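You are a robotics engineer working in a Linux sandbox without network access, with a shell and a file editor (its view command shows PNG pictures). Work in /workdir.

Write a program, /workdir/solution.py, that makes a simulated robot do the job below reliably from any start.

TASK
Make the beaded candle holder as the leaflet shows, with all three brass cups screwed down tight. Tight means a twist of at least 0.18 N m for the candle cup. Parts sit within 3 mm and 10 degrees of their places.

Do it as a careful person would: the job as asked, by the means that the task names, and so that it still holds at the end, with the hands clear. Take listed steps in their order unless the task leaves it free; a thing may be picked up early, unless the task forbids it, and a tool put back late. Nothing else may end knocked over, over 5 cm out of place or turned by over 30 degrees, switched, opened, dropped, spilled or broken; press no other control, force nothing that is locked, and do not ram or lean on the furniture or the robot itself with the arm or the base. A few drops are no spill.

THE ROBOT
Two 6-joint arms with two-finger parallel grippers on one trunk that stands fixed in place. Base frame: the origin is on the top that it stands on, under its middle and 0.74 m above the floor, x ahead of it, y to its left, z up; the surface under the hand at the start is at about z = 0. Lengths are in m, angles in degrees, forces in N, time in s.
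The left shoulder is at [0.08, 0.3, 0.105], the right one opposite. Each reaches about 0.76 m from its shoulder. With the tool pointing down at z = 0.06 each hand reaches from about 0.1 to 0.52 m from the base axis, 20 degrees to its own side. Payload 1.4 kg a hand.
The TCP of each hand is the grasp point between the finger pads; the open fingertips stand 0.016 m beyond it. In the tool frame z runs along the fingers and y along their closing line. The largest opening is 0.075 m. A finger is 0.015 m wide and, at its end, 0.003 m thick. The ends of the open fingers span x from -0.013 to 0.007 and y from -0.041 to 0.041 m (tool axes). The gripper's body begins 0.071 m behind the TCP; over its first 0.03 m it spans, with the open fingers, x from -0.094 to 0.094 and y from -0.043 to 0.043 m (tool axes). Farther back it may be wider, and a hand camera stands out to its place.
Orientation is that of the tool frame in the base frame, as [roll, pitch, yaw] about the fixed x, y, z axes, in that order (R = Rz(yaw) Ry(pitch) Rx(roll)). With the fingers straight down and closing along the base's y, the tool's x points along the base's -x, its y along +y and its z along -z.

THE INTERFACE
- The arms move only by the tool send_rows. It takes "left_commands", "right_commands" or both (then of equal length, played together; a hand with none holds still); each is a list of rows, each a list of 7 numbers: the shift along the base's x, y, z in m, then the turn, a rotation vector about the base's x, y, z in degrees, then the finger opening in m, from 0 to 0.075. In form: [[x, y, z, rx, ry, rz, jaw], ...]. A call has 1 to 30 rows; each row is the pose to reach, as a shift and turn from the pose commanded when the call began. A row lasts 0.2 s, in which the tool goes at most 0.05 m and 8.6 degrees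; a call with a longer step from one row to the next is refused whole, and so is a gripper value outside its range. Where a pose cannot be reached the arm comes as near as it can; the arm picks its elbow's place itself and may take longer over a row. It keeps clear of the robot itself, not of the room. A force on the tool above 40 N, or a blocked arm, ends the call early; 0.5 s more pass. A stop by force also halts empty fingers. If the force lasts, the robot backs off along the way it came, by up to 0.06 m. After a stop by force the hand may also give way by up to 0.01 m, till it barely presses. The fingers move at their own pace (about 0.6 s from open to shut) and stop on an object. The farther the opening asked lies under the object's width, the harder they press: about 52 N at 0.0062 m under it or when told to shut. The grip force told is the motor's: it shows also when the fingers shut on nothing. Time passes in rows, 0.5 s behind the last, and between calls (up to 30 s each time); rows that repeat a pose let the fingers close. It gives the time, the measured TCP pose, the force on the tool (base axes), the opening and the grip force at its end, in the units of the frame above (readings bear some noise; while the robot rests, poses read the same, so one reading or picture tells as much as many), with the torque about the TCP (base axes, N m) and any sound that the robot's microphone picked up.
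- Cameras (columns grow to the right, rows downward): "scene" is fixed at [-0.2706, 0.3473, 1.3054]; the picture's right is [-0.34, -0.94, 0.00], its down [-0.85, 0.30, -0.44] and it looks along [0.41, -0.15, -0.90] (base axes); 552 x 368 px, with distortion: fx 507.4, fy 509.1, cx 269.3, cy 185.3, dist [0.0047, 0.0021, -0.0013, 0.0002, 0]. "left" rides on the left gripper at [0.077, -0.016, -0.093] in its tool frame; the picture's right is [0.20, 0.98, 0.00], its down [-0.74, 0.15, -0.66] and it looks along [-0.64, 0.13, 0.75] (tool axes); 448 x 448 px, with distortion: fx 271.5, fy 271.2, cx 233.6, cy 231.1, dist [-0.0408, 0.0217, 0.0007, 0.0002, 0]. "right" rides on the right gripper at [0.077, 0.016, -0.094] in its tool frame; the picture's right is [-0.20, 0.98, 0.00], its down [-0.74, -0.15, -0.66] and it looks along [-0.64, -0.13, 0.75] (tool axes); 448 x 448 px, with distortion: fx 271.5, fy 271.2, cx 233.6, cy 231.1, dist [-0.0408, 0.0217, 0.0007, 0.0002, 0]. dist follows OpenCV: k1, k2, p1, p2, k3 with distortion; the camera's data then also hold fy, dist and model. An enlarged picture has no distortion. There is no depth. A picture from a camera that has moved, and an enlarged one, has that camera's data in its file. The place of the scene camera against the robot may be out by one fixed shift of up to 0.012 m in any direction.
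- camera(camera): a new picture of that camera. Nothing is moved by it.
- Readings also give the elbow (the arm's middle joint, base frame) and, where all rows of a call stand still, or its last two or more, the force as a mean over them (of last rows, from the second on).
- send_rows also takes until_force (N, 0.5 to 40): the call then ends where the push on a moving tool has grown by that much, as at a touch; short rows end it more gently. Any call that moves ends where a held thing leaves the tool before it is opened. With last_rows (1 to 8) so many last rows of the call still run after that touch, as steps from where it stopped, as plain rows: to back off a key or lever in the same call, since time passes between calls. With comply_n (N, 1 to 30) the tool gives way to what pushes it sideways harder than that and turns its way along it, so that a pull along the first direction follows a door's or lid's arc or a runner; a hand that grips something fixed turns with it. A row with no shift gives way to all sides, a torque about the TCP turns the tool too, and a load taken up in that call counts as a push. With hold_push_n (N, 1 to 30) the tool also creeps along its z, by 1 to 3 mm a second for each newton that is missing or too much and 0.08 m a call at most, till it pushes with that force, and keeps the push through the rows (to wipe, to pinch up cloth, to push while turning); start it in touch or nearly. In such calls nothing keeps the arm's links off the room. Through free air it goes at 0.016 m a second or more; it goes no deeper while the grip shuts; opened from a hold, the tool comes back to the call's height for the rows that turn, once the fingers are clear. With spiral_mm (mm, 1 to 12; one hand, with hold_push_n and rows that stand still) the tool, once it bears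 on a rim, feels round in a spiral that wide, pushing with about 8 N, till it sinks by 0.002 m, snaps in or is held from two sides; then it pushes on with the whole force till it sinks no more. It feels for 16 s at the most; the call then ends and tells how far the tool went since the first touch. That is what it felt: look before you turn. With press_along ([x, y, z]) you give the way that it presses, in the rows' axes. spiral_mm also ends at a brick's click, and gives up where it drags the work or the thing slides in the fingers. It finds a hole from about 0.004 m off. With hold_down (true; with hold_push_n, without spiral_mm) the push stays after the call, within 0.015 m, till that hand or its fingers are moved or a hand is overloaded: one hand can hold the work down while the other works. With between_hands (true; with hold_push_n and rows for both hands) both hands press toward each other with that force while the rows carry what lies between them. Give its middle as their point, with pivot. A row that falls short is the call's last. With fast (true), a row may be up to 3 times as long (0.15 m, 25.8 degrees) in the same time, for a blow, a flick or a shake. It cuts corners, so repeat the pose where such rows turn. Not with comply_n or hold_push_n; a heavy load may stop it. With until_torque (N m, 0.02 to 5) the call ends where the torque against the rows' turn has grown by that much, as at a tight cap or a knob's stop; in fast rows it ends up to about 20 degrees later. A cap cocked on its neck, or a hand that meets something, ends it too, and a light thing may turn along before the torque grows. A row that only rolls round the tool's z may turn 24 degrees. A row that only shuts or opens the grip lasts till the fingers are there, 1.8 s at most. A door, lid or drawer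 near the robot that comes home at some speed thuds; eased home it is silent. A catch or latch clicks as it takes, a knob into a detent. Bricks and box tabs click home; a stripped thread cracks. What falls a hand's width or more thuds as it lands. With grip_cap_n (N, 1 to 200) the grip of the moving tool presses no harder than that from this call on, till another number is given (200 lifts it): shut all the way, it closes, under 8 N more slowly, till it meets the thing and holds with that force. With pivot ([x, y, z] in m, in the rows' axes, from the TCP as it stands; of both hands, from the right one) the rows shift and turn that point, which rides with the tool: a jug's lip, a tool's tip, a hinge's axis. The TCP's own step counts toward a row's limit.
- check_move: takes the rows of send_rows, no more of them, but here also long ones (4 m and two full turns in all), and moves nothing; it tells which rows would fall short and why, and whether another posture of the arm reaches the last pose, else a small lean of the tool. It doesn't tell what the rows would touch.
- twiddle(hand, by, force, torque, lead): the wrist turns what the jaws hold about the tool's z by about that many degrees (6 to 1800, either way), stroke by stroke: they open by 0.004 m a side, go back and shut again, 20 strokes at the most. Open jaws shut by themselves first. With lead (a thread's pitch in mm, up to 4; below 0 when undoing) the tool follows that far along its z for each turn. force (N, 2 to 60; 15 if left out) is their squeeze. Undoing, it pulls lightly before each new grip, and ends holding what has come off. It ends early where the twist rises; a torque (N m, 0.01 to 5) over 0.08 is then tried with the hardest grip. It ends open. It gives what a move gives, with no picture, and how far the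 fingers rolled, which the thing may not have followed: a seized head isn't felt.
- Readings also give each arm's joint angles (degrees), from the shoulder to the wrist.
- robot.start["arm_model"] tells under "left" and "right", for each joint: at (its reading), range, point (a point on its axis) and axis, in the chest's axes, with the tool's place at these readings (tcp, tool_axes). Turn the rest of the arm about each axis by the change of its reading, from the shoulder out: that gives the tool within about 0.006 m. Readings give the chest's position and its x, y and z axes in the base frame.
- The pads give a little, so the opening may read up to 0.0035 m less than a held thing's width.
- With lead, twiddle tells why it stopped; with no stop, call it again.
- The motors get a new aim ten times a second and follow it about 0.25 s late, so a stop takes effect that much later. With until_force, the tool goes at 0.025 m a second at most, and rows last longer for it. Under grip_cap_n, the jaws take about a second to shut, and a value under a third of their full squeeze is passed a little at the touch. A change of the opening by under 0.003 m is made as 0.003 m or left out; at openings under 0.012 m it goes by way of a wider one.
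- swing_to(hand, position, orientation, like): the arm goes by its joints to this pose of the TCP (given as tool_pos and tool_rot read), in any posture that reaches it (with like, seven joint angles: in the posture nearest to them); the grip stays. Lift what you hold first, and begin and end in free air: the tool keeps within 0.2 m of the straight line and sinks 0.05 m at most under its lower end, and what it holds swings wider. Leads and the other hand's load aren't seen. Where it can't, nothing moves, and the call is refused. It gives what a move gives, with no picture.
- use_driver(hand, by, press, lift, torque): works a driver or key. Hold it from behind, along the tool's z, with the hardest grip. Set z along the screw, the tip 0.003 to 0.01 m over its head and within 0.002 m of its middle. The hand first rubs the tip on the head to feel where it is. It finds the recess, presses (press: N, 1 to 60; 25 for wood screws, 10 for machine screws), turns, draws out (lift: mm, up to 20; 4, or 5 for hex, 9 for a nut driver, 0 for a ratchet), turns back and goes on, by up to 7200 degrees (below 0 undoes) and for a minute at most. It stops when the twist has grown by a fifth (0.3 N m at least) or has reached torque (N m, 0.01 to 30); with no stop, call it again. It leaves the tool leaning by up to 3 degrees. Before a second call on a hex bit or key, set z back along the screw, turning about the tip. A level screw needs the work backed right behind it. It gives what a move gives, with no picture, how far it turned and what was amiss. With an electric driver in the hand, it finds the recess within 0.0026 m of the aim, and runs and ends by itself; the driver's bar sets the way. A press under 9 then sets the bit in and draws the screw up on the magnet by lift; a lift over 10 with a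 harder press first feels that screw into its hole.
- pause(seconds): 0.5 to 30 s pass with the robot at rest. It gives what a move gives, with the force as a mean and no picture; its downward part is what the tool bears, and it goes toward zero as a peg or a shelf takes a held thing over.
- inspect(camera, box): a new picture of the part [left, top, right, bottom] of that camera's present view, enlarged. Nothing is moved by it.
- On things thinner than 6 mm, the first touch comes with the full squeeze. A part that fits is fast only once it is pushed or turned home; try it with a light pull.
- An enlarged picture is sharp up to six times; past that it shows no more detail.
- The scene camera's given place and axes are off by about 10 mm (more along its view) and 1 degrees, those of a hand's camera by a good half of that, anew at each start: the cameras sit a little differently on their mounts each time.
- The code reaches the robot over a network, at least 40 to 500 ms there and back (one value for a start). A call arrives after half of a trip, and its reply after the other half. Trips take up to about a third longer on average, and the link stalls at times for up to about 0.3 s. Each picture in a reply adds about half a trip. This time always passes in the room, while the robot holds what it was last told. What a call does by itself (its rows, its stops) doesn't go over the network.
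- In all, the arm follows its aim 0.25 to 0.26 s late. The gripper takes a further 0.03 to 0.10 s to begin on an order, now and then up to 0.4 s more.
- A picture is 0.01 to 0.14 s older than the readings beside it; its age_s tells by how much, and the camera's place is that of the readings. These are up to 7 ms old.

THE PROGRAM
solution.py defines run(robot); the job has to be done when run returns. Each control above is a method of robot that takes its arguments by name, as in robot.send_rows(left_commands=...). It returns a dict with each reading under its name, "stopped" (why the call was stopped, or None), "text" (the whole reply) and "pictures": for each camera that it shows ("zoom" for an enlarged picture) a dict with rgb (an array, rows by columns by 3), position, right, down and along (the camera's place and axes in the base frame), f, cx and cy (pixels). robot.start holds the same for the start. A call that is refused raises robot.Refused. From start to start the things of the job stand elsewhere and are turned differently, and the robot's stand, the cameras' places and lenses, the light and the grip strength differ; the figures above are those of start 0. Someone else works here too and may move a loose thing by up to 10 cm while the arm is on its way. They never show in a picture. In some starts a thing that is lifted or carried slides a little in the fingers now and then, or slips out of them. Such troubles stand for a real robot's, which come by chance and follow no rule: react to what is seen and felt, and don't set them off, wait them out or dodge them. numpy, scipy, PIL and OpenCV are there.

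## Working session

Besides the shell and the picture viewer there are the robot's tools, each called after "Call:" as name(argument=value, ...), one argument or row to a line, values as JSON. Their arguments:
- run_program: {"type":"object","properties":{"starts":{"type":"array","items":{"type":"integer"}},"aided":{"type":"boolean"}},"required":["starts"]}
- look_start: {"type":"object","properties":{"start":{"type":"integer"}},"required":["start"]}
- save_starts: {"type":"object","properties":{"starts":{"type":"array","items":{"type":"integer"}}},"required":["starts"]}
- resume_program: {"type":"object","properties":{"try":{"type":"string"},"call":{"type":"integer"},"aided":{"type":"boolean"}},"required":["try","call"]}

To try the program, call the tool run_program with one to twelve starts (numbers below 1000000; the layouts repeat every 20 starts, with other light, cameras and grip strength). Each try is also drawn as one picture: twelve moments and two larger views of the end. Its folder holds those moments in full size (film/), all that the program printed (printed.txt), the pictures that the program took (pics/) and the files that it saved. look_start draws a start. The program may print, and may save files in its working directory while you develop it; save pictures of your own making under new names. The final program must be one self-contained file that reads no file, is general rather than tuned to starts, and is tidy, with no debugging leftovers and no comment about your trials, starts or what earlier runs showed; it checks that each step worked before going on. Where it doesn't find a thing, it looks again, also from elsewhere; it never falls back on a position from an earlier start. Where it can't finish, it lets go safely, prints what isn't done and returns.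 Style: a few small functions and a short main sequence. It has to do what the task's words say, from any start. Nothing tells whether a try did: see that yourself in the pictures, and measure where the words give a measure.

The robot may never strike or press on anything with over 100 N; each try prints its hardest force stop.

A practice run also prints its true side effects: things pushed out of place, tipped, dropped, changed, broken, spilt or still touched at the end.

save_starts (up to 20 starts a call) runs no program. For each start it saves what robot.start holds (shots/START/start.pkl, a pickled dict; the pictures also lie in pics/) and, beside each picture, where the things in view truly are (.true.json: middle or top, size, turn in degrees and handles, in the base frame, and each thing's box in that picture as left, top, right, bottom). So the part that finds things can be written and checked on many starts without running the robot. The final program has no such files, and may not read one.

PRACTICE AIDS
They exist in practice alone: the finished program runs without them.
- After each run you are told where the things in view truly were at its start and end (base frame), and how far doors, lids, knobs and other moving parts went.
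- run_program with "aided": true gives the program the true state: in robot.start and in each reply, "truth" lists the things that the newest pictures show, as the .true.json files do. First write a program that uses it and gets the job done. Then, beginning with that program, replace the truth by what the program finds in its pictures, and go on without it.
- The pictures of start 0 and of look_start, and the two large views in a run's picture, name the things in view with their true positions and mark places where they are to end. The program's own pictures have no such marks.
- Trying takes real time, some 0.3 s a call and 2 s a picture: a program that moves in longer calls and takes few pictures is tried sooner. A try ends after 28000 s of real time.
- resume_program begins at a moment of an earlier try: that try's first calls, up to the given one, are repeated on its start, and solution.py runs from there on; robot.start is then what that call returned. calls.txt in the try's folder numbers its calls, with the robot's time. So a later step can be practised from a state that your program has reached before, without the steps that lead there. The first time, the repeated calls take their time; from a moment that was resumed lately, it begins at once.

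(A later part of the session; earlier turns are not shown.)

```bash
cd /workdir; sed -n 620,1130p solution.py
```

```text
    def points(self):
        return apply(self.pose, self.kind.points)


def pointing(axis):
    """A turn that takes the z axis to the given one."""
    return turn(Z * bearing(axis)) @ turn(Y * angle_between(Z, axis))


def loop_marks(points, pixels, spacing):
    """Evenly spaced points along a closed convex line in a picture, with its outward normals."""
    closed = np.vstack([np.hstack([points, pixels])] * 2)[:len(points) + 1]
    way = np.append(0, np.cumsum(np.linalg.norm(np.diff(closed[:, 3:], axis=0), axis=1)))
    stops = np.arange(spacing / 2, way[-1], spacing)
    leg = np.searchsorted(way, stops) - 1
    step = closed[leg + 1] - closed[leg]
    marks = closed[leg] + step * ((stops - way[leg]) / (way[leg + 1] - way[leg]))[:, None]
    normals = unit(step[:, :2:-1] * [1, -1])
    return marks[:, :3], normals * np.sign(((marks[:, 3:] - pixels.mean(0)) * normals).sum(1))[:, None]


def crossing(tensors, normals):
    """By how much the picture changes more along each normal than across it."""
    xx, xy, yy = np.moveaxis(tensors, -1, 0)
    nx, ny = normals[:, :1], normals[:, 1:]
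    along = np.maximum(xx * nx * nx + 2 * xy * nx * ny + yy * ny * ny, 0)
    return np.sqrt(along) - np.sqrt(np.maximum(xx + yy - along, 0))


REACHES = (0.004, 0.0025, 0.002, 0.0015, 0.001, 0.0006)  # within which edges are sought as a fit goes on


class Sight:
    """A picture made ready for fitting parts to its edges. Poses are given in the tool's frame."""

    def __init__(self, view):
        self.view, self.mount = view, view.mount()
        rgb = blur(view.rgb, 0.9)
        gx, gy = (cv2.Sobel(rgb, cv2.CV_32F, *order) / 8 / (blur(rgb, 4) + 15) for order in ((1, 0), (0, 1)))
        self.tensor = np.dstack([(gx * gx).mean(2), (gx * gy).mean(2), (gy * gy).mean(2)])
        self.coarse = blur(self.tensor, view.focal[0] / 400)

    def pixels(self, pose, points):
        return self.view.project(apply(pose, points), self.mount)

    def scale(self, pose):
        """Pixels to a metre at the part."""
        return self.view.focal[0] / gap(pose, self.mount)

    def edges(self, kind, pose):
        """Points on the edges that a part shows, and the edges' normals in the picture."""
        eye, spacing = apply(inverse(pose), self.mount[:3, 3]), 0.002 * self.scale(pose)
        found, nearer = [], []
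        for piece in kind.pieces[::1 if eye[2] > 0 else -1]:
            pixels = self.pixels(pose, piece)
            hull = cv2.convexHull(np.float32(pixels), returnPoints=False).ravel()
            points, normals = loop_marks(piece[hull], pixels[hull], spacing)
            pixels, free = self.pixels(pose, points), np.ones(len(points), bool)
            for their_pixels, their_normals in nearer:
                free &= ((pixels[:, None] - their_pixels) * their_normals).sum(2).max(1, initial=0) > spacing / 4
            nearer.append((pixels, normals))
            found.append((points[free], normals[free]))
        for radius, z in kind.rims:
            if (eye[2] - z) * np.sign(z) > (-0.05 if kind is CUP else 0.1) * np.linalg.norm(eye):
                points = rings([(radius, z)], 24)
                points, normals = loop_marks(points, self.pixels(pose, points), spacing * (0.4 + 40 * radius))
                sunk = kind.height / 2 - abs(z) > 1e-4
                shown = (points[:, :2] @ eye[:2] < radius * abs(eye[2] - z)) | (not sunk)
                found.append((points[shown], normals[shown]))
        points, normals = map(np.vstack, zip(*found))
        shown = ~self.behind_finger(apply(pose, points))
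        return points[shown], normals[shown]

    def behind_finger(self, points):
        eye, hidden = self.mount[:3, 3], False
        for x in (FINGER_EDGE, 0, -0.01, -0.02):
            share = np.minimum((x - eye[0]) / (points[:, :1] - eye[0]), 1)
            x, y, z = (eye + (points - eye) * share).T
            beyond_face = abs(y) - self.view.opening / 2
            hidden |= (x < FINGER_EDGE + 1e-4) & (z < 0.017 + np.minimum(0, x + 0.005)) & (beyond_face > 0)\
                & (beyond_face < 0.004 + 0.35 * (0.016 - z))
        return hidden

    def strength(self, pixels, normals, offsets):
        """How clearly an edge runs across each normal at the offsets along it."""
        return crossing(profile(self.tensor, pixels, normals, offsets), normals)

    def marks(self, kind, pose, reach):
        """The clearest edge within reach of each of the part's edge points."""
        points, normals = self.edges(kind, pose)
        pixels, reach = self.pixels(pose, points), max(reach * self.scale(pose), 1.5)
        offsets = np.linspace(-reach, reach, 2 * int(reach * 1.5) + 3)
        strength = self.strength(pixels, normals, offsets)
        best = (np.sqrt(np.maximum(strength, 0)) * (1 - 0.5 * (offsets / reach) ** 2))[:, 1:-1].argmax(1) + 1
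        before, peak, after = (strength[np.arange(len(best)), best + n] for n in (-1, 0, 1))
        finer = np.clip((after - before) / (2 * np.maximum(2 * peak - before - after, 1e-6)), -1, 1)
        pixels = pixels + normals * (offsets[best] + finer * (offsets[1] - offsets[0]))[:, None]
        return Marks(self.view, points, pixels, normals, peak > 0.006)

    def fit(self, kind, start, spread, reaches):
        """Moves a pose, by about its spread in x, y, z and about x and y, till the edges agree."""
        def moved(values):
            return start @ shift(values[:3]) @ turn([*values[3:], 0])

        values = np.zeros(5)
        for reach in reaches:
            marks, scale = self.marks(kind, moved(values), reach), self.scale(start)
            if len(marks.points) > 8:
                values = robust_fit(lambda v: marks.misfit(moved(v), self.mount) / scale, np.zeros(5), spread,
                                    max(reach / 3, 0.4 / scale), begin=values, steps=2)
        return moved(values)

    def slide(self, kind, pose, span):
        """Slides a pose across the line of sight to where its edges agree best. Gives that agreement too."""
        points, normals = self.edges(kind, pose)
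        step = np.linspace(-span, span, 2 * int(span / 0.001) + 1)
        shifts = np.stack(np.meshgrid(step, step), -1).reshape(-1, 2)
        pixels = self.pixels(pose, points)[:, None] + shifts * self.scale(pose)
        agreement = (np.minimum(crossing(sample(self.coarse, pixels), normals) / 0.02, 1) - 0.3).sum(0)
        best = agreement.argmax()
        return agreement[best], shift(self.mount[:3, :2] @ shifts[best]) @ pose

    def evidence(self, kind, pose):
        """How clearly each of the part's edge points lies on an edge, from 0 to 1."""
        points, normals = self.edges(kind, pose)
        slack = max(0.5, 0.0002 * self.scale(pose))
        strength = self.strength(self.pixels(pose, points), normals, [-slack, 0, slack]).max(1)
        return np.maximum(strength, 0) / (np.maximum(strength, 0) + 0.012)

    def search(self, kind, guesses, span, spread):
        """The pose that fits best, starting from several guesses, and the share of its edges that are seen."""
        poses = [self.fit(kind, guesses[0], spread, REACHES[3:])]
        for span in (span, 0.004):
            rough = sorted((self.slide(kind, guess, span) for guess in guesses), key=lambda entry: -entry[0])
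            poses += [self.fit(kind, pose, spread, REACHES[n % 2:]) for n, (_, pose) in enumerate(rough[:30])]
            best = max(poses, key=lambda pose: (self.evidence(kind, pose) - 0.35).sum())
            line_of_sight = unit((best - self.mount)[:3, 3])
            guesses = [best @ turn([x, y, 0]) for x in (0, -14, 14) for y in (0, -14, 14)]
            guesses += [shift(line_of_sight * farther) @ best for farther in (-0.006, -0.003, 0.003, 0.006)]
        best = self.fit(kind, best, spread, (0.0006, 0.0005))
        return best, self.evidence(kind, best).sum() / max(len(self.edges(kind, best)[0]), 30)


def all_turns(kind, count=140):
    """Turns that point a part's axis every way, upright first. A bead's two ends are alike."""
    z, angle = np.linspace(1, -1, count), np.arange(count) * np.pi * (3 - 5 ** 0.5)
    axes = np.column_stack([np.sqrt(1 - z * z) * np.cos(angle), np.sqrt(1 - z * z) * np.sin(angle), z])
    return [pointing(axis) for axis in axes if kind is CUP or axis[2] > -0.02]


# ---------------------------------------------------------------- the table, and keeping clear of what is on it

SIDE = {"left": 1, "right": -1}
TRAVEL_HEIGHT = 0.24
ARM_BERTH = 0.035  # the robot keeps this much room between its arms
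LEAFLET_HALF, LEAFLET_SLOPE = 0.21, 0.68  # half its width, and how far it leans back for its height


def hand_spheres(arm, opening):
    """Rows of x, y, z and radius that cover the hand and its camera, in the tool frame."""
    rows = [(x, y, -0.075, 0.014) for x in np.linspace(-0.086, -0.002, 6) for y in np.linspace(-0.05, 0.05, 7)]
    rows += [(0.09 - 0.105 * s, -0.018 * SIDE[arm.hand], -0.106 - 0.019 * s, 0.019 - 0.008 * s)
             for s in np.linspace(0, 1, 7)]
    for z in (0.016, 0.01, 0.003, -0.005, -0.016, -0.03, -0.039, -0.048):
        least, thick = (np.interp(-z, -np.array(FINGER)[:, 0], np.array(FINGER)[:, n]) for n in (1, 2))
        rows += [(x, side * (opening / 2 + y), z, 0) for side in (-1, 1) for y in (0, thick)
                 for x in np.linspace(least, FINGER_EDGE, 2 + int((FINGER_EDGE - least) / 0.012))]
    return np.array(rows)


def arm_links(arm, q):
    """Spheres that cover the base and upper arm at a posture, and those that cover the forearm and wrist."""
    true = q + arm.error[:6]
    shoulder = arm.base() @ turn(Z * true[0]) @ shift(LINKS[0][0])
    elbow = shoulder @ turn(Y * true[1]) @ shift(LINKS[1][0])
    bend = apply(elbow @ turn(Y * (true[2] - 90)), LINKS[2][0])
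    wrist = apply(arm.pose_at(q), [-WRIST_TO_TCP, Z * 0.05 - WRIST_TO_TCP])
    upper = np.vstack([np.linspace([*arm.base()[:3, 3], 0.061], [*apply(arm.base(), Z * 0.1), 0.061], 8),
                       np.linspace([*shoulder[:3, 3], 0.04], [*elbow[:3, 3], 0.04], 12)])
    return upper, np.insert(np.vstack([np.linspace(elbow[:3, 3], bend, 6), wrist]), 3, 0.042, axis=1)


def room_between(spheres, others):
    return (np.linalg.norm(spheres[:, None, :3] - others[:, :3], axis=2) - spheres[:, 3:] - others[:, 3]).min()


class Bench:
    """Both arms, and what is known of the things on the table."""

    def __init__(self, robot):
        self.arms = [Arm(robot, hand) for hand in SHOULDER]
        self.foot = self.board = self.leaflet = None
        self.loose, self.stacks = [], [[], [], []]
        self.tried = []  # the grasps that were tried for the present part
        self.lookouts = itertools.cycle((1, 0.8, 0.9))  # each look round is from other places

    def other(self, arm):
        return self.arms[arm is self.arms[0]]

    def ground(self, points):
        """Height of the foot, the board or the table under points."""
        foot, board = (np.asarray(points)[..., :2] @ pose[:2, :2] - pose[:2, 3] @ pose[:2, :2]
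                       for pose in (self.foot, self.board))
        return np.where(beyond(foot, FOOT_HALF) < 0, FOOT_TOP, BOARD_TOP * (beyond(board, BOARD_HALF) < 0))

    def stack_top(self, rod):
        return FOOT_TOP + sum(kind.height for kind in self.stacks[rod])

    def stacked(self):
        """The parts on the rods, with their poses on the foot."""
        return [Part(kind, shift([x, y, FOOT_TOP + sum(k.height for k in stack[:n]) + kind.height / 2]))
                for (x, y, _), stack in zip(RODS, self.stacks) for n, kind in enumerate(stack)]

    def posts(self, ignore):
        """Upright cylinders round what stands on the table: x, y, radius and height."""
        rows = [(0, 0, 0.05, 2)] + [(*arm.base()[:2, 3], 0.045, 0.12) for arm in self.arms]
        rows += [(*part.pose[:2, 3], part.kind.bulk, part.pose[2, 3] + part.kind.bulk)
                 for part in self.loose if part not in ignore]
        for rod, tip in enumerate(apply(self.foot, RODS)):
            rows.append((*tip[:2], ROD_RADIUS, tip[2]))
            if rod not in ignore and self.stacks[rod]:
                rows.append((*tip[:2], CUP.radius, self.stack_top(rod)))
        return np.array(rows)

    def distance(self, points, ignore=()):
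        """How far points are at least from what stands on the table, but for some parts or stacks."""
        posts = self.posts(ignore)
        aside = np.linalg.norm(points[:, None, :2] - posts[:, :2], axis=2) - posts[:, 2]
        to_posts = np.maximum(aside, points[:, 2:] - posts[:, 3]).min(1)
        to_foot = beyond(apply(inverse(self.foot), points), [*FOOT_HALF, FOOT_TOP])
        to_plates = beyond(abs(points) - SHOULDER["left"], [0.045, 0.105, 0.025])
        x, y, z = apply(inverse(self.leaflet), points).T
        to_leaflet = np.max([0.8 * (LEAFLET_SLOPE * z - x) - 0.005, abs(y) - LEAFLET_HALF - 0.005, z - 0.27], axis=0)
        x, y, z = (points - self.board[:3, 3]).T
        to_care_kit = np.max([0.8 * (LEAFLET_SLOPE * z - x), y + 0.485, z - 0.27], axis=0)
        return np.min([to_posts, to_foot, to_plates, to_leaflet, to_care_kit], axis=0)

    def in_the_open(self, place):
        """Whether a loose part could lie at a place on the ground."""
        return self.distance(place[None] + Z * 0.008, self.loose)[0] > 0.006 and place[1] > self.board[1, 3] - 0.48

    def clearance(self, arm, q, hand, ignore=()):
        """The arm's least distances from the things and from the ground, with the given spheres as its hand
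        and the other arm at rest."""
        (upper, forearm), other = arm_links(arm, q), self.other(arm)
        hand = np.column_stack([apply(arm.pose_at(q), hand[:, :3]), hand[:, 3]])
        spheres = np.vstack([hand, forearm])
        centres, radii = spheres[:, :3], spheres[:, 3]
        to_other_arm = room_between(spheres, np.vstack(arm_links(other, REST[other.hand]))) - ARM_BERTH
        to_things = np.minimum(self.distance(centres, ignore), SIDE[arm.hand] * centres[:, 1] + 0.24) - radii
        to_ground = np.minimum(centres[:, 2], beyond(apply(inverse(self.board), centres), [*BOARD_HALF, BOARD_TOP]))
        return min(to_things.min(), room_between(hand, upper), to_other_arm), (to_ground - radii).min()


def raised(arm, q, reach=0.44):
    """A posture high over the one given, no farther out than reach."""
    out = arm.pose_at(q)[:2, 3] - arm.base()[:2, 3]
    for lean in range(14, 50, 3):
        high = polar(q[0], np.clip(np.linalg.norm(out), 0.2, reach), TRAVEL_HEIGHT, lean)
        if joint_room(high) > 1:
            break
    return np.array([q[0], *high[1:4], q[4] / 2, q[5]])


def routes(arm, start, end):
    """Lists of postures through which an arm can go from one posture to another, the simplest first."""
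    def level_with(q, other):
        return arm.joints_for(arm.eased(shift(Z * (arm.pose_at(other) - arm.pose_at(q))[2, 3]) @ arm.pose_at(q)))

    up, down = raised(arm, start), raised(arm, end)
    near, far = raised(arm, start, 0.2), raised(arm, end, 0.2)
    ahead = np.array([0.7, 1, 1, 1, 1, 0.7])
    for vias in ([], [level_with(end, start)], [level_with(start, end)], [up], [down], [up, down], [near, far],
                 [up, near, far, down], [near * ahead, far * ahead], [up * ahead, down * ahead],
                 [up * ahead, near * ahead, far * ahead, down * ahead]):
        if all(joint_room(q) >= 0.5 for q in vias):
            yield [start, *vias, end]


def free_way(bench, arm, goal):
    """Postures along the simplest way to a pose that keeps well clear of everything."""
    def room(q):
        return min(bench.clearance(arm, q, hand))

    start, end = arm.joints(), arm.joints_for(goal)
    if joint_room(end) < -2:
        raise Trouble("a pose is out of reach")
    tip = [*arm.load.pose[:3, 3], arm.load.kind.bulk] if arm.load else [0, 0, 0.012, 0.01]
    hand = np.vstack([hand_spheres(arm, arm.opening()), tip])
    needed, ways = min(0.025, room(start), room(end)) - 0.003, []
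    for stops in routes(arm, start, end):
        postures = [q for a, b in zip(stops, stops[1:]) for q in arm.arc(a, b)]
        ways.append((min(map(room, postures)), -len(stops), postures))
        if ways[-1][0] >= needed:
            return postures
    if max(way[0] for way in ways) < 0.005:
        raise Trouble("there is no free way")
    return max(ways, key=lambda way: way[:2])[2]


def travel(bench, arm, goal):
    """Takes a hand through free air to a pose, with the other hand out of the way."""
    other = bench.other(arm)
    if gap(other.pose(), other.rest()) > 0.04:
        other.go(free_way(bench, other, other.rest()))
    arm.go(free_way(bench, arm, goal))


# ---------------------------------------------------------------- finding things

GROUND_COLOURS = np.array([[(-0.045, -0.06, 0), (0.07, 0.07, 0.25)], [(-0.2, 0.01, -0.05), (0.1, 0.07, 0.3)]])


def colour_code(view):
    """For each pixel, logarithms of red to green, of green to blue and of its brightness to the table's."""
    red, green, blue = np.moveaxis(np.log(blur(view.rgb, 0.8) + 8), -1, 0)
    light, pixels = (red + green + blue) / 3, view.project(np.insert(PLAN[30:200:8, 80:480:8], 2, 0, axis=-1))
    table = sample(light, pixels)[sample(view.open_sight(), pixels) > 0.99]
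    return np.dstack([red - green, green - blue, light - np.median(table if len(table) else light)])


def likeness(view):
    """For each pixel, how likely it shows each kind of part."""
    colours, code = np.array([kind.colour for kind in KINDS] + list(GROUND_COLOURS)), colour_code(view)
    odds = np.exp(-0.5 * (((code[:, :, None] - colours[:, 0]) / colours[:, 1]) ** 2).sum(-1))
    return np.float32(odds / (odds.sum(-1, keepdims=True) + 0.02))[..., :len(KINDS)]


def spot_leaflet(bench, views):
    """Where the leaflet's white lower edge stands behind the board."""
    def pattern(grid):
        x, y = grid[..., 0], abs(grid[..., 1]) - LEAFLET_HALF
        strip = (x > 0.002) & (x < 0.02)
        return strip & (y < 0), (x > -0.016) & (x < -0.002) & (y < 0), strip & (y > 0.004) & (y < 0.04)

    white = from_above(views, 0.004, lambda view: np.clip(colour_code(view)[..., 2] / 0.2 - 0.5, -1, 1))
    behind = apply(bench.board, X * 0.17)
    score, place = best_place(white, pattern, range(-6, 7, 2), behind, 0.12)
    return level_pose(place if score > 0.3 else [*behind[:2], 0])


def cover(view, mask, points):
    """Clears those pixels of a mask that show the convex body round some points."""
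    ahead = points[apply(inverse(view.camera()), points)[:, 2] > 0.02]
    if len(ahead):
        cv2.fillConvexPoly(mask, cv2.convexHull(view.project(ahead).astype(np.int32)), 0)


def table_sight(bench, view):
    """Mask of the pixels that show neither the hand, nor the leaflet, nor the rods with what is on them."""
    sheet = [(z * LEAFLET_SLOPE - 0.003, y, z) for y in np.linspace(-0.215, 0.215, 12) for z in np.linspace(0, 0.27, 8)]
    mask = view.open_sight(0.004)
    cover(view, mask, apply(bench.leaflet, sheet))
    for rod, tip in enumerate(apply(bench.foot, RODS)):
        cover(view, mask, tip + rings([(0.005, FOOT_TOP - tip[2]), (0.005, 0.002)], 8))
        if bench.stacks[rod]:
            cover(view, mask, tip + rings([(0.023, FOOT_TOP - tip[2]), (0.023, bench.stack_top(rod) - tip[2])], 8))
    return mask


def spot_parts(bench, views):
    """Patches that have the colour and size of a part: their clearness, kind and place, the clearest first."""
    ground, found = bench.ground(PLAN), []
    plan = from_above(views, ground + 0.015, likeness, lambda view: table_sight(bench, view))
    for kind, layer in zip(KINDS, np.moveaxis(plan, -1, 0)):
        layer = blur(layer.copy(), 0.45 * kind.radius / CELL) - blur(layer.copy(), 1.5 * kind.radius / CELL)
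        peaks = (layer == cv2.dilate(layer, np.ones((17, 17)))) & (layer > 0.15)
        found += [(layer[i, j], kind, np.array([*PLAN[i, j], ground[i, j]])) for i, j in np.argwhere(peaks)]
    found = [entry for entry in sorted(found, key=lambda entry: -entry[0]) if bench.in_the_open(entry[2])]
    return [entry for n, entry in enumerate(found)
            if all(np.linalg.norm(entry[2] - other[2]) > 0.022 for other in found[:n])]


# ---------------------------------------------------------------- looking round

# Swing, reach, height and lean of the hand for pictures that cover the table; the last shows a plain stretch.
LOOKOUTS = {"left": [(swing, 0.2, 0.24, 21) for swing in (45, 10, -25, -55)]
            + [(swing, 0.15, 0.165, 3) for swing in (-70, -35, 0, 35, 70)],
            "right": [(swing, 0.2, 0.24, 21) for swing in (10, 40, 65)]
            + [(swing, 0.15, 0.165, 3) for swing in (70, 40, 10)]}
SITE_SPREAD = np.array([0.004, 0.004, 0.003, 0.5, 0.5, 1.5])


def sweep(arm, posture):
    """Moves between postures that are above everything on the table."""
    arm.go(arm.arc(arm.joints(), posture))


def look_from(arm, postures):
    views = []
    for posture in postures:
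        sweep(arm, posture)
        views.append(arm.look())
    return views


def lookouts(arm, spread):
    return [polar(swing * spread, *rest) for swing, *rest in LOOKOUTS[arm.hand]]


def rise(arm):
    """Lifts the hand straight off the table, then draws it in."""
    out = arm.pose()[:3, 3] - arm.base()[:3, 3]
    arm.glide(arm.pose_at(polar(bearing(out), np.clip(np.hypot(*out[:2]) - 0.01, 0.2, 0.38), 0.2, 22)))
    sweep(arm, np.append(bearing(out), REST[arm.hand][1:]))


def postures_facing(arm, spot):
    """Varied postures from which the hand's camera sees a spot on the table."""
    out = spot - SHOULDER[arm.hand]
    for swing, back, height, twist in ((0, 0.09, 0.21, 0), (-32, 0.05, 0.22, 0), (32, 0.05, 0.22, 0),
                                       (15, 0.14, 0.19, -20), (-15, 0.14, 0.19, 20), (0, 0.03, 0.24, 15)):
        reach = np.clip(np.hypot(*out[:2]) - back, 0.17, 0.36)
        place = apply(arm.base() @ turn(Z * np.clip(bearing(out) + swing, -62, 62)), [reach, 0, height])
        heading = bearing(spot - place + unit(out) * 0.1) + twist
        for lean in range(8, 45, 3):
            q = arm.joints_for(shift(place) @ attitude(heading, lean))
            if joint_room(q) > 2 and abs(q[0]) < 68 and SIDE[arm.hand] * place[1] > -0.12:
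                yield q
                break


def list_parts(bench, views):
    """Notes the loose parts: of each kind, as many of the clearest patches as are not on the rods yet."""
    bench.loose, wanted = [], [kind for kind, _ in ORDER]
    for kind in sum(bench.stacks, []):
        wanted.remove(kind)
    for clearness, kind, place in spot_parts(bench, views):
        if kind in wanted and clearness > 0.2:
            wanted.remove(kind)
            bench.loose.append(Part(kind, shift(place + Z * kind.height / 2)))


def survey(bench):
    """Looks all over the table with both hands, calibrates them and notes where everything is."""
    views, tips, foot, spread = [], [], None, next(bench.lookouts)
    for arm in bench.arms:
        arm.error = np.zeros(17)
        rise(arm)
    for arm in bench.arms:
        views += look_from(arm, lookouts(arm, spread))
        tips += fingertip_marks(arm)
        foot = spot_foot(views) if foot is None else foot
        if foot is None:
            raise Trouble("the foot is not to be seen")
        views += look_from(arm, postures_facing(arm, np.array([*foot[:2], FOOT_TOP])))
        sweep(arm, REST[arm.hand])
    bench.foot, bench.board, count, misfit = calibrate(bench.arms, views, tips, foot)
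    if count < 1500 or misfit > 0.8:
        raise Trouble("the pictures of the foot do not agree")
    bench.leaflet = spot_leaflet(bench, views)
    list_parts(bench, views)


def site_marks(bench, sight, pose, reach):
    """Finds, within a reach in pixels, the rods, the parts on them and what these leave to be seen of the foot."""
    view, mask = sight.view, sight.view.open_sight()
    found = [rod_marks(view, pose, reach, [bench.stack_top(rod) for rod in range(len(RODS))])]
    for part in sorted(bench.stacked(), key=lambda part: gap(pose @ part.pose, view.camera())):
        if abs(view.project(apply(pose, part.pose[:3, 3])) - view.middle).max() < view.middle.max() * 1.1:
            seen = inverse(view.tool()) @ pose @ part.pose
            found.append(sight.marks(part.kind, seen, 0.6 * reach / sight.scale(seen)).within(mask))
            found[-1].points = apply(part.pose, found[-1].points)
            cover(view, mask, apply(pose @ part.pose, part.kind.points * 1.15))
    return found + [foot_marks(view, pose, reach).within(mask)]


def fit_site(bench, views, rod):
    """The foot's pose as it appears to one hand near a rod."""
    def moved(values):
        return bench.foot @ shift(middle + values[:3]) @ turn(values[3:]) @ shift(-middle)

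    def misfit(values):
        pose, cameras = moved(values), {view: view.camera() for view in views}
        return np.concatenate([found.misfit(pose, cameras[found.view]) for found in marks])

    values, middle, sights = np.zeros(6), RODS[rod] * [1, 1, 0.5], [Sight(view) for view in views]
    for tolerance, reach in ((8, 14), (4, 7), (2, 3), (1.5, 2.5)):
        marks = [found for sight in sights for found in site_marks(bench, sight, moved(values), reach)]
        values = robust_fit(misfit, np.zeros(6), SITE_SPREAD, tolerance, begin=values, steps=3)
    if (abs(misfit(values)) < 0.7).sum() < 25 * len(views):
        raise Trouble("the foot is not where it was")
    return moved(values)


def look_round(bench):
    """Looks all over the table again and notes where the foot is now. Returns the pictures."""
    views, facing, spread = [], [], next(bench.lookouts)
    for arm in bench.arms:
        travel(bench, arm, arm.rest())
        views += look_from(arm, lookouts(arm, spread))
        facing += look_from(arm, list(postures_facing(arm, bench.foot[:3, 3] + Z * FOOT_TOP))[:3])
        sweep(arm, REST[arm.hand])
    place = spot_foot(views + facing, bearing(bench.foot[:3, 0]) + np.arange(-24, 25, 3))
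    if place is None:
        raise Trouble("the foot is not to be seen")
    bench.foot = level_pose(place)
    site = fit_site(bench, facing, MIDDLE)
    bench.foot = level_pose([*site[:2, 3], bearing(site[:3, 0])])
    return views + facing


# ---------------------------------------------------------------- choosing grasps

HOVER, OVER_TIP, JAW_ROOM = 0.05, 0.006, 0.014
ROD_LEANS = (25, 30, 35, 40, 20)  # of the fingers to a part's axis, for putting it on a rod
DETOUR_LEANS = (15, 0, 30, -10, -20, 40, -30, 50, -40, 60, -50, 70, -60, 80, -70)
GROUND_LEANS = (-20, 38)  # the least and the most with which the hand can stand a part down
EASY_REACH = 0.23  # at this distance from the arm's base the hand can lean both ways
TWISTS = np.arange(-60, 61, 10)
```

```bash
cd /workdir; sed -n 1130,1735p solution.py | head -c 29000
```

```text
def merit(bench, arm, poses, hand, ignore=()):
    """1 where the arm has ample room at all these poses, 0 or less where it has too little."""
    postures = [arm.joints_for(pose) for pose in poses]
    worst = min(1, (min(map(joint_room, postures)) - 1) / 8)
    for q in postures:
        if worst > 0:
            to_things, to_ground = bench.clearance(arm, q, hand, ignore)
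            worst = min(worst, (to_things - 0.002) / 0.012, (to_ground + 0.0005) / 0.0015)
    return worst


def best_of(choices):
    """The choice whose first entry is highest, or None where that is not above zero."""
    return max((choice for choice in choices if choice and choice[0] > 0), key=lambda choice: choice[0], default=None)


def outward(arm, point):
    """Bearing of a point from the arm's base."""
    return bearing(point - arm.base()[:3, 3])


def twist_of(arm, pose):
    """How far the hand is turned from pointing away from the arm's base."""
    return angle_between(np.cross(pose[:3, 1], Z), (pose - arm.base())[:3, 3] * [1, 1, 0])


def lean_of(load):
    """The fingers' lean to the axis of a held part."""
    return np.degrees(np.arctan2(-load.pose[0, 2], -load.pose[2, 2]))


def alike(a, b, distance=0.02):
    return gap(a, b) < distance and np.linalg.norm(rotation_vector(a @ inverse(b))) < 25


def square_grasps(part, lean):
    """The opening and the tool's poses for gripping a part across its axis, the fingers at a lean to it."""
    ends = [part.pose] + [part.pose @ turn(X * 180)] * (part.kind is not CUP)
    return part.kind.grip_width + JAW_ROOM, [end @ turn(Z * heading) @ part.kind.grip(lean)
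                                             for end in ends for heading in range(0, 360, 10)]


def rough_grasps(part, lean):
    """The same for gripping it as if it were a ball."""
    return 2 * part.kind.bulk + 0.01, [shift(part.pose[:3, 3]) @ attitude(heading, lean) @ shift(Z * -back)
                                       for back in (0.008, 0.0115) for heading in range(0, 360, 10)]


class Grasp:
    def __init__(self, arm, jaw, pose):
        self.arm, self.jaw, self.pose = arm, jaw, pose


def best_grasp(bench, part, arm, jaw, poses):
    """The merit of the best of some grasps of a part, and that grasp."""
    def ease_of(pose):
        ease = 1 - twist_of(arm, pose) / 300 - abs(pose[2, 1]) - abs(pose[:3, 1] @ part.pose[:3, 2]) / 2
        return ease * 0.6 ** sum(alike(pose, old) for old in bench.tried)

    hand, best = hand_spheres(arm, jaw), (0, None)
    poses = [pose for pose in poses if abs(pose[2, 1]) < 0.26 and pose[2, 2] < -0.6]
    for pose in sorted(poses, key=ease_of, reverse=True):
        if ease_of(pose) > best[0]:
            room = merit(bench, arm, [pose, shift(Z * 0.02) @ pose, shift(Z * HOVER) @ pose], hand, [part])
            best = best_of([best, (room * ease_of(pose), Grasp(arm, jaw, pose))]) or best
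    return best


def on_rod(foot, rod, height, heading, back=0):
    """Pose of a part whose middle is at a height over a rod's tip, or drawn back from there."""
    return foot @ shift(RODS[rod] + Z * height) @ turn(Z * heading) @ shift(X * -back)


def seat_height(bench, rod, kind):
    """Height over a rod's tip of the middle of the next part in its place."""
    return bench.stack_top(rod) + kind.height / 2 - RODS[rod, 2]


def waiting(foot, rod, kind, heading):
    """Pose of a part that is held a little before and above a rod, where the camera sees both."""
    return on_rod(foot, rod, kind.height / 2 + 0.02, heading, 0.03) @ turn(Y * -8)


def best_headings(bench, arm, rod, load):
    """The merit, and the least and greatest heading, for putting a held part on a rod. A cup needs a wide range."""
    kind, hand, grip = load.kind, hand_spheres(arm, load.kind.grip_width + JAW_ROOM), inverse(load.pose)
    headings = outward(arm, apply(bench.foot, RODS[rod])) + TWISTS
    heights = kind.height / 2 + OVER_TIP + 0.005, max(seat_height(bench, rod, kind), -0.025)
    rooms = [merit(bench, arm, [on_rod(bench.foot, rod, height, heading) @ grip for height in heights], hand, [rod])
             for heading in headings]
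    choices = []
    for first, last in itertools.combinations_with_replacement(range(len(headings)), 2):
        if (kind is CUP) == (last > first) and (first + last) % 2 == 0:
            ease = min(rooms[first:last + 1]) * (1 - abs(TWISTS[first] + TWISTS[last]) / 600)
            choices.append((ease * ((last - first) / 12 if kind is CUP else 1), headings[first], headings[last]))
    for ease, first, last in sorted(choices, reverse=True):
        if ease > 0 and merit(bench, arm, [waiting(bench.foot, rod, kind, (first + last) / 2) @ grip], hand) > 0.1:
            return ease, first, last
    return 0, None, None


def rod_options(bench, kind, rod):
    """The arms and leans with which a kind of part can be put on a rod: merit, arm, lean, the best first."""
    options = [(best_headings(bench, arm, rod, Part(kind, inverse(kind.grip(lean))))[0] * (1 - abs(lean - 26) / 100),
                arm, lean) for arm in bench.arms for lean in ROD_LEANS]
    options.sort(key=lambda option: -option[0])
    if options[0][0] <= 0:
        raise Trouble("the rod is out of reach")
    return [option for option in options if option[0] > 0.4 * options[0][0]]


def direct_plan(bench, part, options):
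    """The merit of the best grasp from which a part can go straight to its rod, and that grasp; or None."""
    best = None
    for ease, arm, lean in options:
        if not best or ease > best[0]:
            room, grasp = best_grasp(bench, part, arm, *square_grasps(part, lean))
            best = best_of([best, (ease * room * (room > 0.2), grasp)])
    return best


def detour_plan(bench, part):
    """The same for a grasp from which it can be stood down somewhere else."""
    best, styles = None, ((square_grasps, 1), (rough_grasps, 0.2))
    for (grasps, worth), lean, arm in itertools.product(styles, DETOUR_LEANS, bench.arms):
        ease = worth * (1 - abs(lean - 15) / 400 - abs(lean - np.clip(lean, *GROUND_LEANS)) / 70)
        if not best or ease > best[0]:
            room, grasp = best_grasp(bench, part, arm, *grasps(part, lean))
            best = best_of([best, (ease * room, grasp)])
    return best


def free_spots(bench, near):
    """Level places with nothing round them, those nearest to a point first."""
    spots = np.insert(PLAN[50:220:10, 90:450:10].reshape(-1, 2), 2, 0, axis=1)
    spots[:, 2] = bench.ground(spots)
    level = np.all([bench.ground(spots + aside) == spots[:, 2] for aside in rings([(0.028, 0)], 8)], axis=0)
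    spots = spots[level & (bench.distance(spots + Z * 0.01) > 0.04)]
    return spots[np.linalg.norm(spots - near, axis=1).argsort()]


def standing_poses(bench, arm, lean):
    """Free spots, each with a pose of the tool at a lean that puts the held part down there."""
    hand = hand_spheres(arm, arm.opening() + JAW_ROOM)
    for spot in free_spots(bench, apply(arm.base() @ turn(Z * outward(arm, arm.pose()[:3, 3])), X * EASY_REACH)):
        for twist in (0, 30, -30, 60, -60):
            pose = attitude(outward(arm, spot) + twist, lean)
            pose[:3, 3] = spot - [*(pose @ arm.load.pose)[:2, 3], apply(pose, arm.load.points())[:, 2].min()]
            if merit(bench, arm, [shift(Z * 0.004) @ pose, shift(Z * HOVER) @ pose], hand) > 0.7:
                yield spot, pose
                break


def standing_plan(bench, arm, options):
    """The tool's pose for standing the held part down, if possible where it can be taken straight to its rod."""
    kind, choices = arm.load.kind, []
    for lean in np.linspace(np.clip(lean_of(arm.load), *GROUND_LEANS), DETOUR_LEANS[0], 8):
        for spot, pose in standing_poses(bench, arm, lean):
            onward = direct_plan(bench, Part(kind, shift(spot + Z * kind.height / 2)), options)
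            choices.append((0.01 + (onward[0] / options[0][0] if onward else 0), pose))
            if choices[-1][0] > 0.7 or not options:
                break
        if choices:
            return best_of(choices)[1]
    raise Trouble("there is no free spot within reach")


# ---------------------------------------------------------------- picking up and standing down

GRIP_FORCE = 32
EMPTY = 0.011  # fingers that shut farther than this hold no part
CLEAR_SHARE = 0.66  # of a part's edges must show for it to count as seen
FREE_SPREAD = np.array([0.005, 0.005, 0.005, 15, 15])


def find_part(arm, kind, point, span, turns):
    """Takes a close look at a point. Returns the pose of a part of that kind there, or None."""
    tool = arm.pose()
    sight = Sight(arm.close_up(apply(inverse(tool), point), 2 * (kind.bulk + span) + 0.012))
    pose, share = sight.search(kind, [inverse(tool) @ shift(point) @ way for way in turns], span, FREE_SPREAD)
    return tool @ pose if share > CLEAR_SHARE else None


def locate(bench, arm, part):
    """Updates a loose part's pose from close by. Returns how much too high this arm places it."""
    pose = find_part(arm, part.kind, part.pose[:3, 3], 0.016, all_turns(part.kind))
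    if pose is not None:
        points = Part(part.kind, pose).points()
        too_high = (points[:, 2] - bench.ground(points)).min()
        if abs(too_high) < 0.02:
            too_high = np.clip(too_high, -0.002, 0.006)
            part.pose = shift(Z * -too_high) @ pose
            return too_high
    raise Trouble(f"the {part.kind.name} is not where it was")


def check_grip(arm):
    if not EMPTY < arm.opening() < 2 * arm.load.kind.bulk + 0.003:
        raise Trouble(f"the {arm.load.kind.name} is not in the fingers")


def held_across(arm):
    return abs(arm.opening() + 0.002 - arm.load.kind.grip_width) < 0.005


def look_at_load(arm):
    """Measures how the held part sits in the fingers."""
    check_grip(arm)
    kind, before = arm.load.kind, arm.load.pose
    sight = Sight(arm.close_up(before[:3, 3], 2 * kind.bulk + 0.025))
    guesses = [before @ turn([x, y, 0]) for x in (0, -12, 12) for y in (0, -12, 12, -24, 24)]
    pose, share = sight.search(kind, guesses, 0.009, np.array([0.002, 0.002, 0.002, 10, 10]))
    if share < CLEAR_SHARE:
        pose, share = sight.search(kind, [before @ way for way in all_turns(kind)], 0.012, FREE_SPREAD)
    if share < CLEAR_SHARE:
        raise Trouble(f"the {kind.name} is not clearly seen in the fingers")
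    if kind is not CUP and pose[:3, 2] @ [-0.3, 0, -1] < 0:
        pose = pose @ turn(X * 180)
    arm.load = Part(kind, pose @ turn(Z * (bearing(pose[1, :3]) - 90)))


def let_go(arm):
    arm.set_jaw(min(max(arm.opening(), arm.load.kind.grip_width) + JAW_ROOM, WIDE))
    arm.load = None


def grasp_plan(bench, part, options):
    """The best grasp for picking a part up, or None."""
    plan = direct_plan(bench, part, options) or detour_plan(bench, part)
    return plan and plan[1]


def hover(bench, part, grasp):
    """Brings the open hand over a grasp and looks at the part. Returns how much too high this arm places it."""
    grasp.arm.set_jaw(grasp.jaw)
    travel(bench, grasp.arm, shift(Z * HOVER) @ grasp.pose)
    return locate(bench, grasp.arm, part)


def pick_up(bench, part, options):
    """Goes over a part, looks, and lifts it with the best grasp. Returns the arm."""
    first = grasp_plan(bench, part, options) or grasp_plan(bench, Part(part.kind, shift(Z * 0.05) @ part.pose), options)
    grasp = first
    try:
        if first:
            too_high = hover(bench, part, first)
            grasp = grasp_plan(bench, part, options)
        if not grasp:
            raise Trouble(f"the {part.kind.name} cannot be grasped")
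        if (grasp.arm, grasp.jaw) != (first.arm, first.jaw) or not alike(first.pose, grasp.pose):
            before, too_high = part.pose, hover(bench, part, grasp)
            grasp.pose = shift((part.pose - before)[:3, 3]) @ grasp.pose
        take(bench, grasp.arm, part, grasp.pose, too_high)
        return grasp.arm
    finally:
        bench.tried += [(grasp or first).pose] if first else []


def take(bench, arm, part, grasp, too_high):
    held, grasp = inverse(grasp) @ part.pose, shift(Z * too_high) @ grasp
    arm.glide(shift(Z * 0.03) @ grasp)
    arm.settle(shift(Z * 0.03) @ grasp, 0.0015)
    for _ in range(2):
        arm.glide(shift(Z * 0.003) @ grasp, 0.007)
        if (arm.pose() - grasp)[2, 3] < 0.01:
            break
    else:
        raise Trouble("something is in the way of the fingers")
    arm.settle(shift(Z * 0.003) @ grasp, 0.001, 2)
    arm.lower(grasp)
    arm.set_jaw(0, GRIP_FORCE)
    bench.loose.remove(part)
    arm.load = Part(part.kind, held)
    check_grip(arm)
    arm.lift(HOVER)
    look_at_load(arm)


def stand_down(bench, arm, options):
    """Stands the held part on a free spot, as nearly upright as the grasp allows."""
    pose, kind = standing_plan(bench, arm, options), arm.load.kind
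    travel(bench, arm, shift(Z * HOVER) @ pose)
    check_grip(arm)
    arm.glide(shift(Z * 0.012) @ pose, 0.008)
    arm.settle(shift(Z * 0.012) @ pose, 0.001, 2)
    arm.lower(shift(Z * 0.0015) @ pose)
    place = (arm.pose() @ arm.load.pose)[:3, 3]
    let_go(arm)
    arm.lift(HOVER)
    bench.loose.append(Part(kind, shift([*place[:2], bench.ground(place) + kind.height / 2])))
    return bench.loose[-1]


def fetch(bench, kind, rod):
    """Gets a part of a kind into a hand that can put it on a rod, by way of the table if need be."""
    options = rod_options(bench, kind, rod)
    parts = [part for part in bench.loose if part.kind is kind]
    if not parts:
        raise Trouble(f"no {kind.name} is to be seen")
    part = max(parts, key=lambda part: (direct_plan(bench, part, options) or [0])[0]
               - gap(part.pose, bench.foot @ shift(RODS[rod] * 5)) / 2)
    for _ in range(4):
        arm = pick_up(bench, part, options)
        if fit_for_rod(bench, arm, rod):
            return arm
        part = stand_down(bench, arm, options)
    raise Trouble(f"no good grasp of the {kind.name} was found")


def fit_for_rod(bench, arm, rod):
    """Whether the held part can go on a rod as it sits in the fingers."""
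    return held_across(arm) and 10 < lean_of(arm.load) < 48 and abs(arm.load.pose[1, 2]) < 0.3 \
        and best_headings(bench, arm, rod, arm.load)[0] > 0.08


# ---------------------------------------------------------------- putting parts on the rods

# Aims ahead of a rod and beside it, try after try. The soft arm gives way outward as it pushes down.
AIMS = np.array([(-0.3, 0), (1.5, 0), (-2.3, 0), (-0.5, 2), (-0.5, -2), (-4.3, 0), (3.3, 0)]) / 1000
PICTURE_MARGIN = 45  # pixels that a part needs between its middle and the picture's edge
CUP_AIM_SLOPE = np.array([-0.00012, 0])  # a cup's aim moves by this for each degree that the fingers lean more


def stand_by(bench, arm, rod, load):
    """Brings the hand before a rod. Returns its heading and a picture from there."""
    ease, least, most = best_headings(bench, arm, rod, load)
    if ease <= 0:
        raise Trouble("the rod is out of reach")
    travel(bench, arm, waiting(bench.foot, rod, load.kind, (least + most) / 2) @ inverse(load.pose))
    return (least + most) / 2, arm.look()


def hole_at(arm, site, rod):
    """Where the lower end of the held part's hole is, from a rod's tip."""
    return apply(inverse(site) @ arm.pose() @ arm.load.pose, Z * -arm.load.kind.height / 2) - RODS[rod]


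def align(bench, arm, rod, heading, view, aside):
    """Brings the held part just over a rod's tip. Returns the foot's pose as seen from there."""
    def goal(site, over):
        return on_rod(site, rod, arm.load.kind.height / 2 + over, heading) @ shift([*aside, 0]) @ inverse(arm.load.pose)

    first = fit_site(bench, [view], rod)
    arm.glide(goal(first, OVER_TIP + 0.004), 0.008)
    arm.settle(goal(first, OVER_TIP), 0.001, 2)
    site = fit_site(bench, [view, arm.look()], rod)
    look_at_load(arm)
    arm.settle(goal(site, 0.0045), 0.0006, 4)
    return site


def push_on(arm, site, rod, depth, enough):
    """Lowers the held part's hole to a depth under a rod's tip. Where it is held up, it is pushed on in small
    circles, for its chamfer to find the tip. Then the push is eased."""
    pressed = 0
    for radius in (0, 0.002):
        start, way = arm.pose(), depth + hole_at(arm, site, rod)[2]
        if way > depth - enough - 0.001:
            turns = np.linspace(0, 4 * np.pi, 17 if radius else 8)[1:]
            path = [[radius * (np.cos(a) - 1), radius * np.sin(a), -way * a / turns[-1]] for a in turns] + [Z * -way]
            ahead = turn(Z * (bearing(start[:3, 1]) - 90))
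            arm.play([arm.joints_for(shift(apply(ahead, step)) @ start) for step in path], until_force=25)
            pressed += way - (start - arm.pose())[2, 3]
    if pressed > 0.005:
        arm.lift(pressed - 0.004)


def put_on(bench, arm, rod):
    """Sets the held part's hole onto a rod. Returns the foot's pose as seen from there."""
    depth, enough = (0.008, 0.003) if arm.load.kind is CUP else (0.01, 0.0055)
    for aside in AIMS:
        heading, view = stand_by(bench, arm, rod, arm.load)
        look_at_load(arm)
        if not fit_for_rod(bench, arm, rod):
            break
        if arm.load.kind is CUP:
            aside = aside + CUP_AIM_SLOPE * (lean_of(arm.load) - ROD_LEANS[0])
        site = align(bench, arm, rod, heading, view, aside)
        upright = arm.load.pose[:3, 2]
        push_on(arm, site, rod, depth, enough)
        look_at_load(arm)
        hole = hole_at(arm, site, rod)
        if hole[2] < -enough and np.hypot(*hole[:2]) < 0.005 and angle_between(upright, arm.load.pose[:3, 2]) < 14:
            return site
        arm.lift(0.03)
        look_at_load(arm)
    raise Trouble(f"the {arm.load.kind.name} does not go onto the rod")


def slide_down(bench, arm, rod):
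    """Takes a bead that is on a rod as far down as the hand can go."""
    kind, start, drop = arm.load.kind, arm.pose(), 0
    to_seat = (start @ arm.load.pose)[2, 3] - bench.stack_top(rod) - kind.height / 2 - 0.003
    hand = hand_spheres(arm, kind.grip_width + JAW_ROOM)
    for further in np.linspace(0, max(to_seat, 0), 25):
        if merit(bench, arm, [shift(Z * -further) @ start], hand, [rod]) < 0.15:
            break
        drop = further
    arm.lower(shift(Z * -drop) @ start, 0.004)


def views_of_seat(bench, arm, kind, rod, lean):
    """Pictures from up to three sides of a rod, each from so far back that it shows the next part's place."""
    _, least, most = best_headings(bench, arm, rod, Part(kind, inverse(kind.grip(lean))))
    seat, view = apply(bench.foot, RODS[rod] + Z * seat_height(bench, rod, kind)), arm.wide_view
    for aside, leaning in ((0, 0), (25, 5), (-25, 5)):
        near = waiting(bench.foot, rod, kind, (least + most) / 2 + aside) @ turn(Y * -leaning)
        for pose in (near @ shift(X * -back) @ kind.grip(lean) for back in np.arange(0, 0.13, 0.015)):
            in_view = view.project(seat, pose @ view.mount())[1] > PICTURE_MARGIN
            if in_view and merit(bench, arm, [pose], hand_spheres(arm, arm.jaw)) > 0:
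                travel(bench, arm, pose)
                yield arm.look()
                break


def find_on_rod(bench, kind, rod):
    """Looks for a part on top of a rod's stack.
    Returns the arm, its lean, the foot's pose and the part's height over its place, or None."""
    _, arm, lean = min(rod_options(bench, kind, rod), key=lambda option: gap(option[1].pose(), bench.foot) // 0.35)
    arm.set_jaw(0.06)
    for view in views_of_seat(bench, arm, kind, rod, lean):
        site = fit_site(bench, [view], rod)
        seat = on_rod(site, rod, seat_height(bench, rod, kind), 0)
        pose = find_part(arm, kind, seat[:3, 3], 0.008, [np.eye(4)])
        if pose is not None and np.hypot(*(pose - seat)[:2, 3]) < 0.006 and -0.005 < (pose - seat)[2, 3] < 0.008:
            return arm, lean, site, (pose - seat)[2, 3]


# ---------------------------------------------------------------- screwing

CUP_CAUGHT, CUP_SEATED = 0.013, 0.009  # heights of a cup's middle over the tip at the thread's two ends
TURN_FORCE, TIGHTENING_FORCES = 24, (55, 65, 75)
SEATED_TORQUE = 0.13
TIGHT_TORQUES = {4: 0.29, 2: 0.42}  # as a mean of so many readings, which are noisy


class Strokes:
    """A hand that turns the cup on a rod clockwise, from its first to its last heading and again."""

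    def __init__(self, bench, arm, rod, site):
        self.arm, self.rod, self.site, self.turned = arm, rod, site, 0
        _, self.last, self.first = best_headings(bench, arm, rod, arm.load)
        if self.first is None:
            raise Trouble("there is no room to turn the cup")

    def heading(self):
        return self.last + (bearing((self.arm.pose() @ self.arm.load.pose)[:3, 1]) - self.last + 30) % 360 - 120

    def pose(self, heading):
        height = max(CUP_CAUGHT - self.turned / 360e3, CUP_SEATED)
        return on_rod(self.site, self.rod, height, heading) @ inverse(self.arm.load.pose)

    def swing(self, end, **options):
        start = self.heading()
        headings = [*np.linspace(start, end, int(abs(end - start) / 6) + 2)[1:], end]
        return self.arm.play([self.arm.joints_for(self.pose(heading)) for heading in headings], **options)

    def square_up(self):
        """Makes the next grips square, and so high that the fingertips stay clear of the cup's dish."""
        load = self.arm.load
        load.pose = shift(Y * load.pose[1, 3]) @ inverse(shift(Z * 0.002) @ CUP.grip(lean_of(load)))

    def go_back(self):
        self.arm.set_jaw(CUP.grip_width + 0.01)
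        self.swing(self.first)
        self.arm.settle(self.pose(self.first), 0.001, 2)

    def regrip(self, force):
        self.go_back()
        self.arm.set_jaw(0, force)
        if not held_across(self.arm):
            raise Trouble("the cup is not between the fingers")

    def stroke(self):
        """Tells whether the stroke met resistance."""
        start, stopped = self.heading(), self.swing(self.last, until_torque=SEATED_TORQUE)
        self.turned += start - self.heading()
        return bool(stopped)

    def twists(self, steps, friction=np.inf):
        """Turns on in small steps, at most till the cup is tight. Gives the twist read after each."""
        found = []
        while len(found) < steps and not tight(found, friction):
            axis = shift((self.arm.pose() @ self.arm.load.pose)[:3, 3])
            self.arm.glide(axis @ turn(Z * -3.5) @ inverse(axis) @ self.arm.pose())
            found.append(self.arm.reply[self.arm.hand + "_moment"][2])
        return found


def tight(twists, friction):
    return any(len(twists) >= count and np.mean(twists[-count:]) - friction > least
               for count, least in TIGHT_TORQUES.items())


def screw_down(bench, arm, rod, site):
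    """Turns the held cup down its thread and tightens it."""
    strokes, forces = Strokes(bench, arm, rod, site), list(TIGHTENING_FORCES)
    seated = strokes.stroke()
    strokes.square_up()
    strokes.go_back()
    friction = np.median(strokes.twists(7))
    for _ in range(50):
        if seated or strokes.turned > 1700:
            strokes.regrip(forces[0])
            twists = strokes.twists(15, friction)
            if tight(twists, friction):
                return
            seated = np.mean(twists[-6:]) - friction > SEATED_TORQUE
            forces = forces[1:] if seated else forces
        if not forces or strokes.turned > 2400:
            break
        if not seated:
            strokes.regrip(TURN_FORCE)
            seated = strokes.stroke()
    raise Trouble("the cup does not get tight")


def grip_on_rod(arm, lean, site, rod, height):
    """Takes hold again of a cup that is on a rod at a height over its place."""
    grasp = on_rod(site, rod, CUP_SEATED + height, bearing(arm.pose()[:3, 1]) - 90) @ CUP.grip(lean)
    arm.glide(shift(Z * 0.03) @ grasp, 0.008)
    arm.glide(grasp, 0.005)
    arm.settle(grasp, 0.001)
    arm.set_jaw(0, TURN_FORCE)
    arm.load = Part(CUP, inverse(CUP.grip(lean)))


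# ---------------------------------------------------------------- the job

ATTEMPTS = 10
MISHAPS = (Trouble, ValueError, cv2.error)  # the last two come of pictures or poses that make no sense


def clear_hands(bench):
    """Lifts the hands out of the work and stands down what they still hold."""
    for arm in bench.arms:
        arm.lift(np.clip(0.21 - arm.pose()[2, 3], 0, 0.05))
        if arm.load and arm.opening() < EMPTY:
            let_go(arm)
        if arm.load:
            stand_down(bench, arm, [])


def finish(bench, arm, rod, site):
    """Takes a held part that is on a rod to its place. Whatever happens, the hand lets go and withdraws."""
    start = arm.pose()
    try:
        if arm.load.kind is CUP:
            screw_down(bench, arm, rod, site)
        else:
            slide_down(bench, arm, rod)
    finally:
        let_go(arm)
        arm.lift((start - arm.pose())[2, 3] + 0.028)


def add_part(bench, kind, rod, after_trouble):
    """Gets a part to its place and looks whether it is there. After trouble it begins by taking stock."""
    there = None
    if after_trouble:
        clear_hands(bench)
        list_parts(bench, look_round(bench))
        there = find_on_rod(bench, kind, rod)
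    else:
        bench.tried = []
    if not there:
        arm = fetch(bench, kind, rod)
        finish(bench, arm, rod, put_on(bench, arm, rod))
    elif kind is CUP:
        arm, lean, site, height = there
        grip_on_rod(arm, lean, site, rod, height)
        finish(bench, arm, rod, site)
    there = find_on_rod(bench, kind, rod)
    if not there or kind is CUP and there[-1] > 0.003:
        raise Trouble(f"the {kind.name} is not in its place")
    bench.stacks[rod].append(kind)


def park(bench):
    clear_hands(bench)
    for arm in bench.arms:
        travel(bench, arm, arm.rest())


def persist(step, attempts):
    """Repeats a step till it works, telling it whether it has failed before. Tells whether it worked."""
    for count in range(attempts):
        try:
            step(count > 0)
            return True
        except MISHAPS as trouble:
            print("Trouble:", trouble)
    return False


def run(robot):
    bench, to_do = Bench(robot), list(ORDER)
    if persist(lambda again: survey(bench), 3):
        while to_do and persist(lambda again: add_part(bench, *to_do[0], again), ATTEMPTS):
            to_do.pop(0)
        if not persist(lambda again: park(bench), 3):
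            print("Not done: drawing the hands back")
    for kind, rod in to_do:
        print(f"Not done: the {kind.name} on the {('short', 'middle', 'long')[rod]} rod")
```

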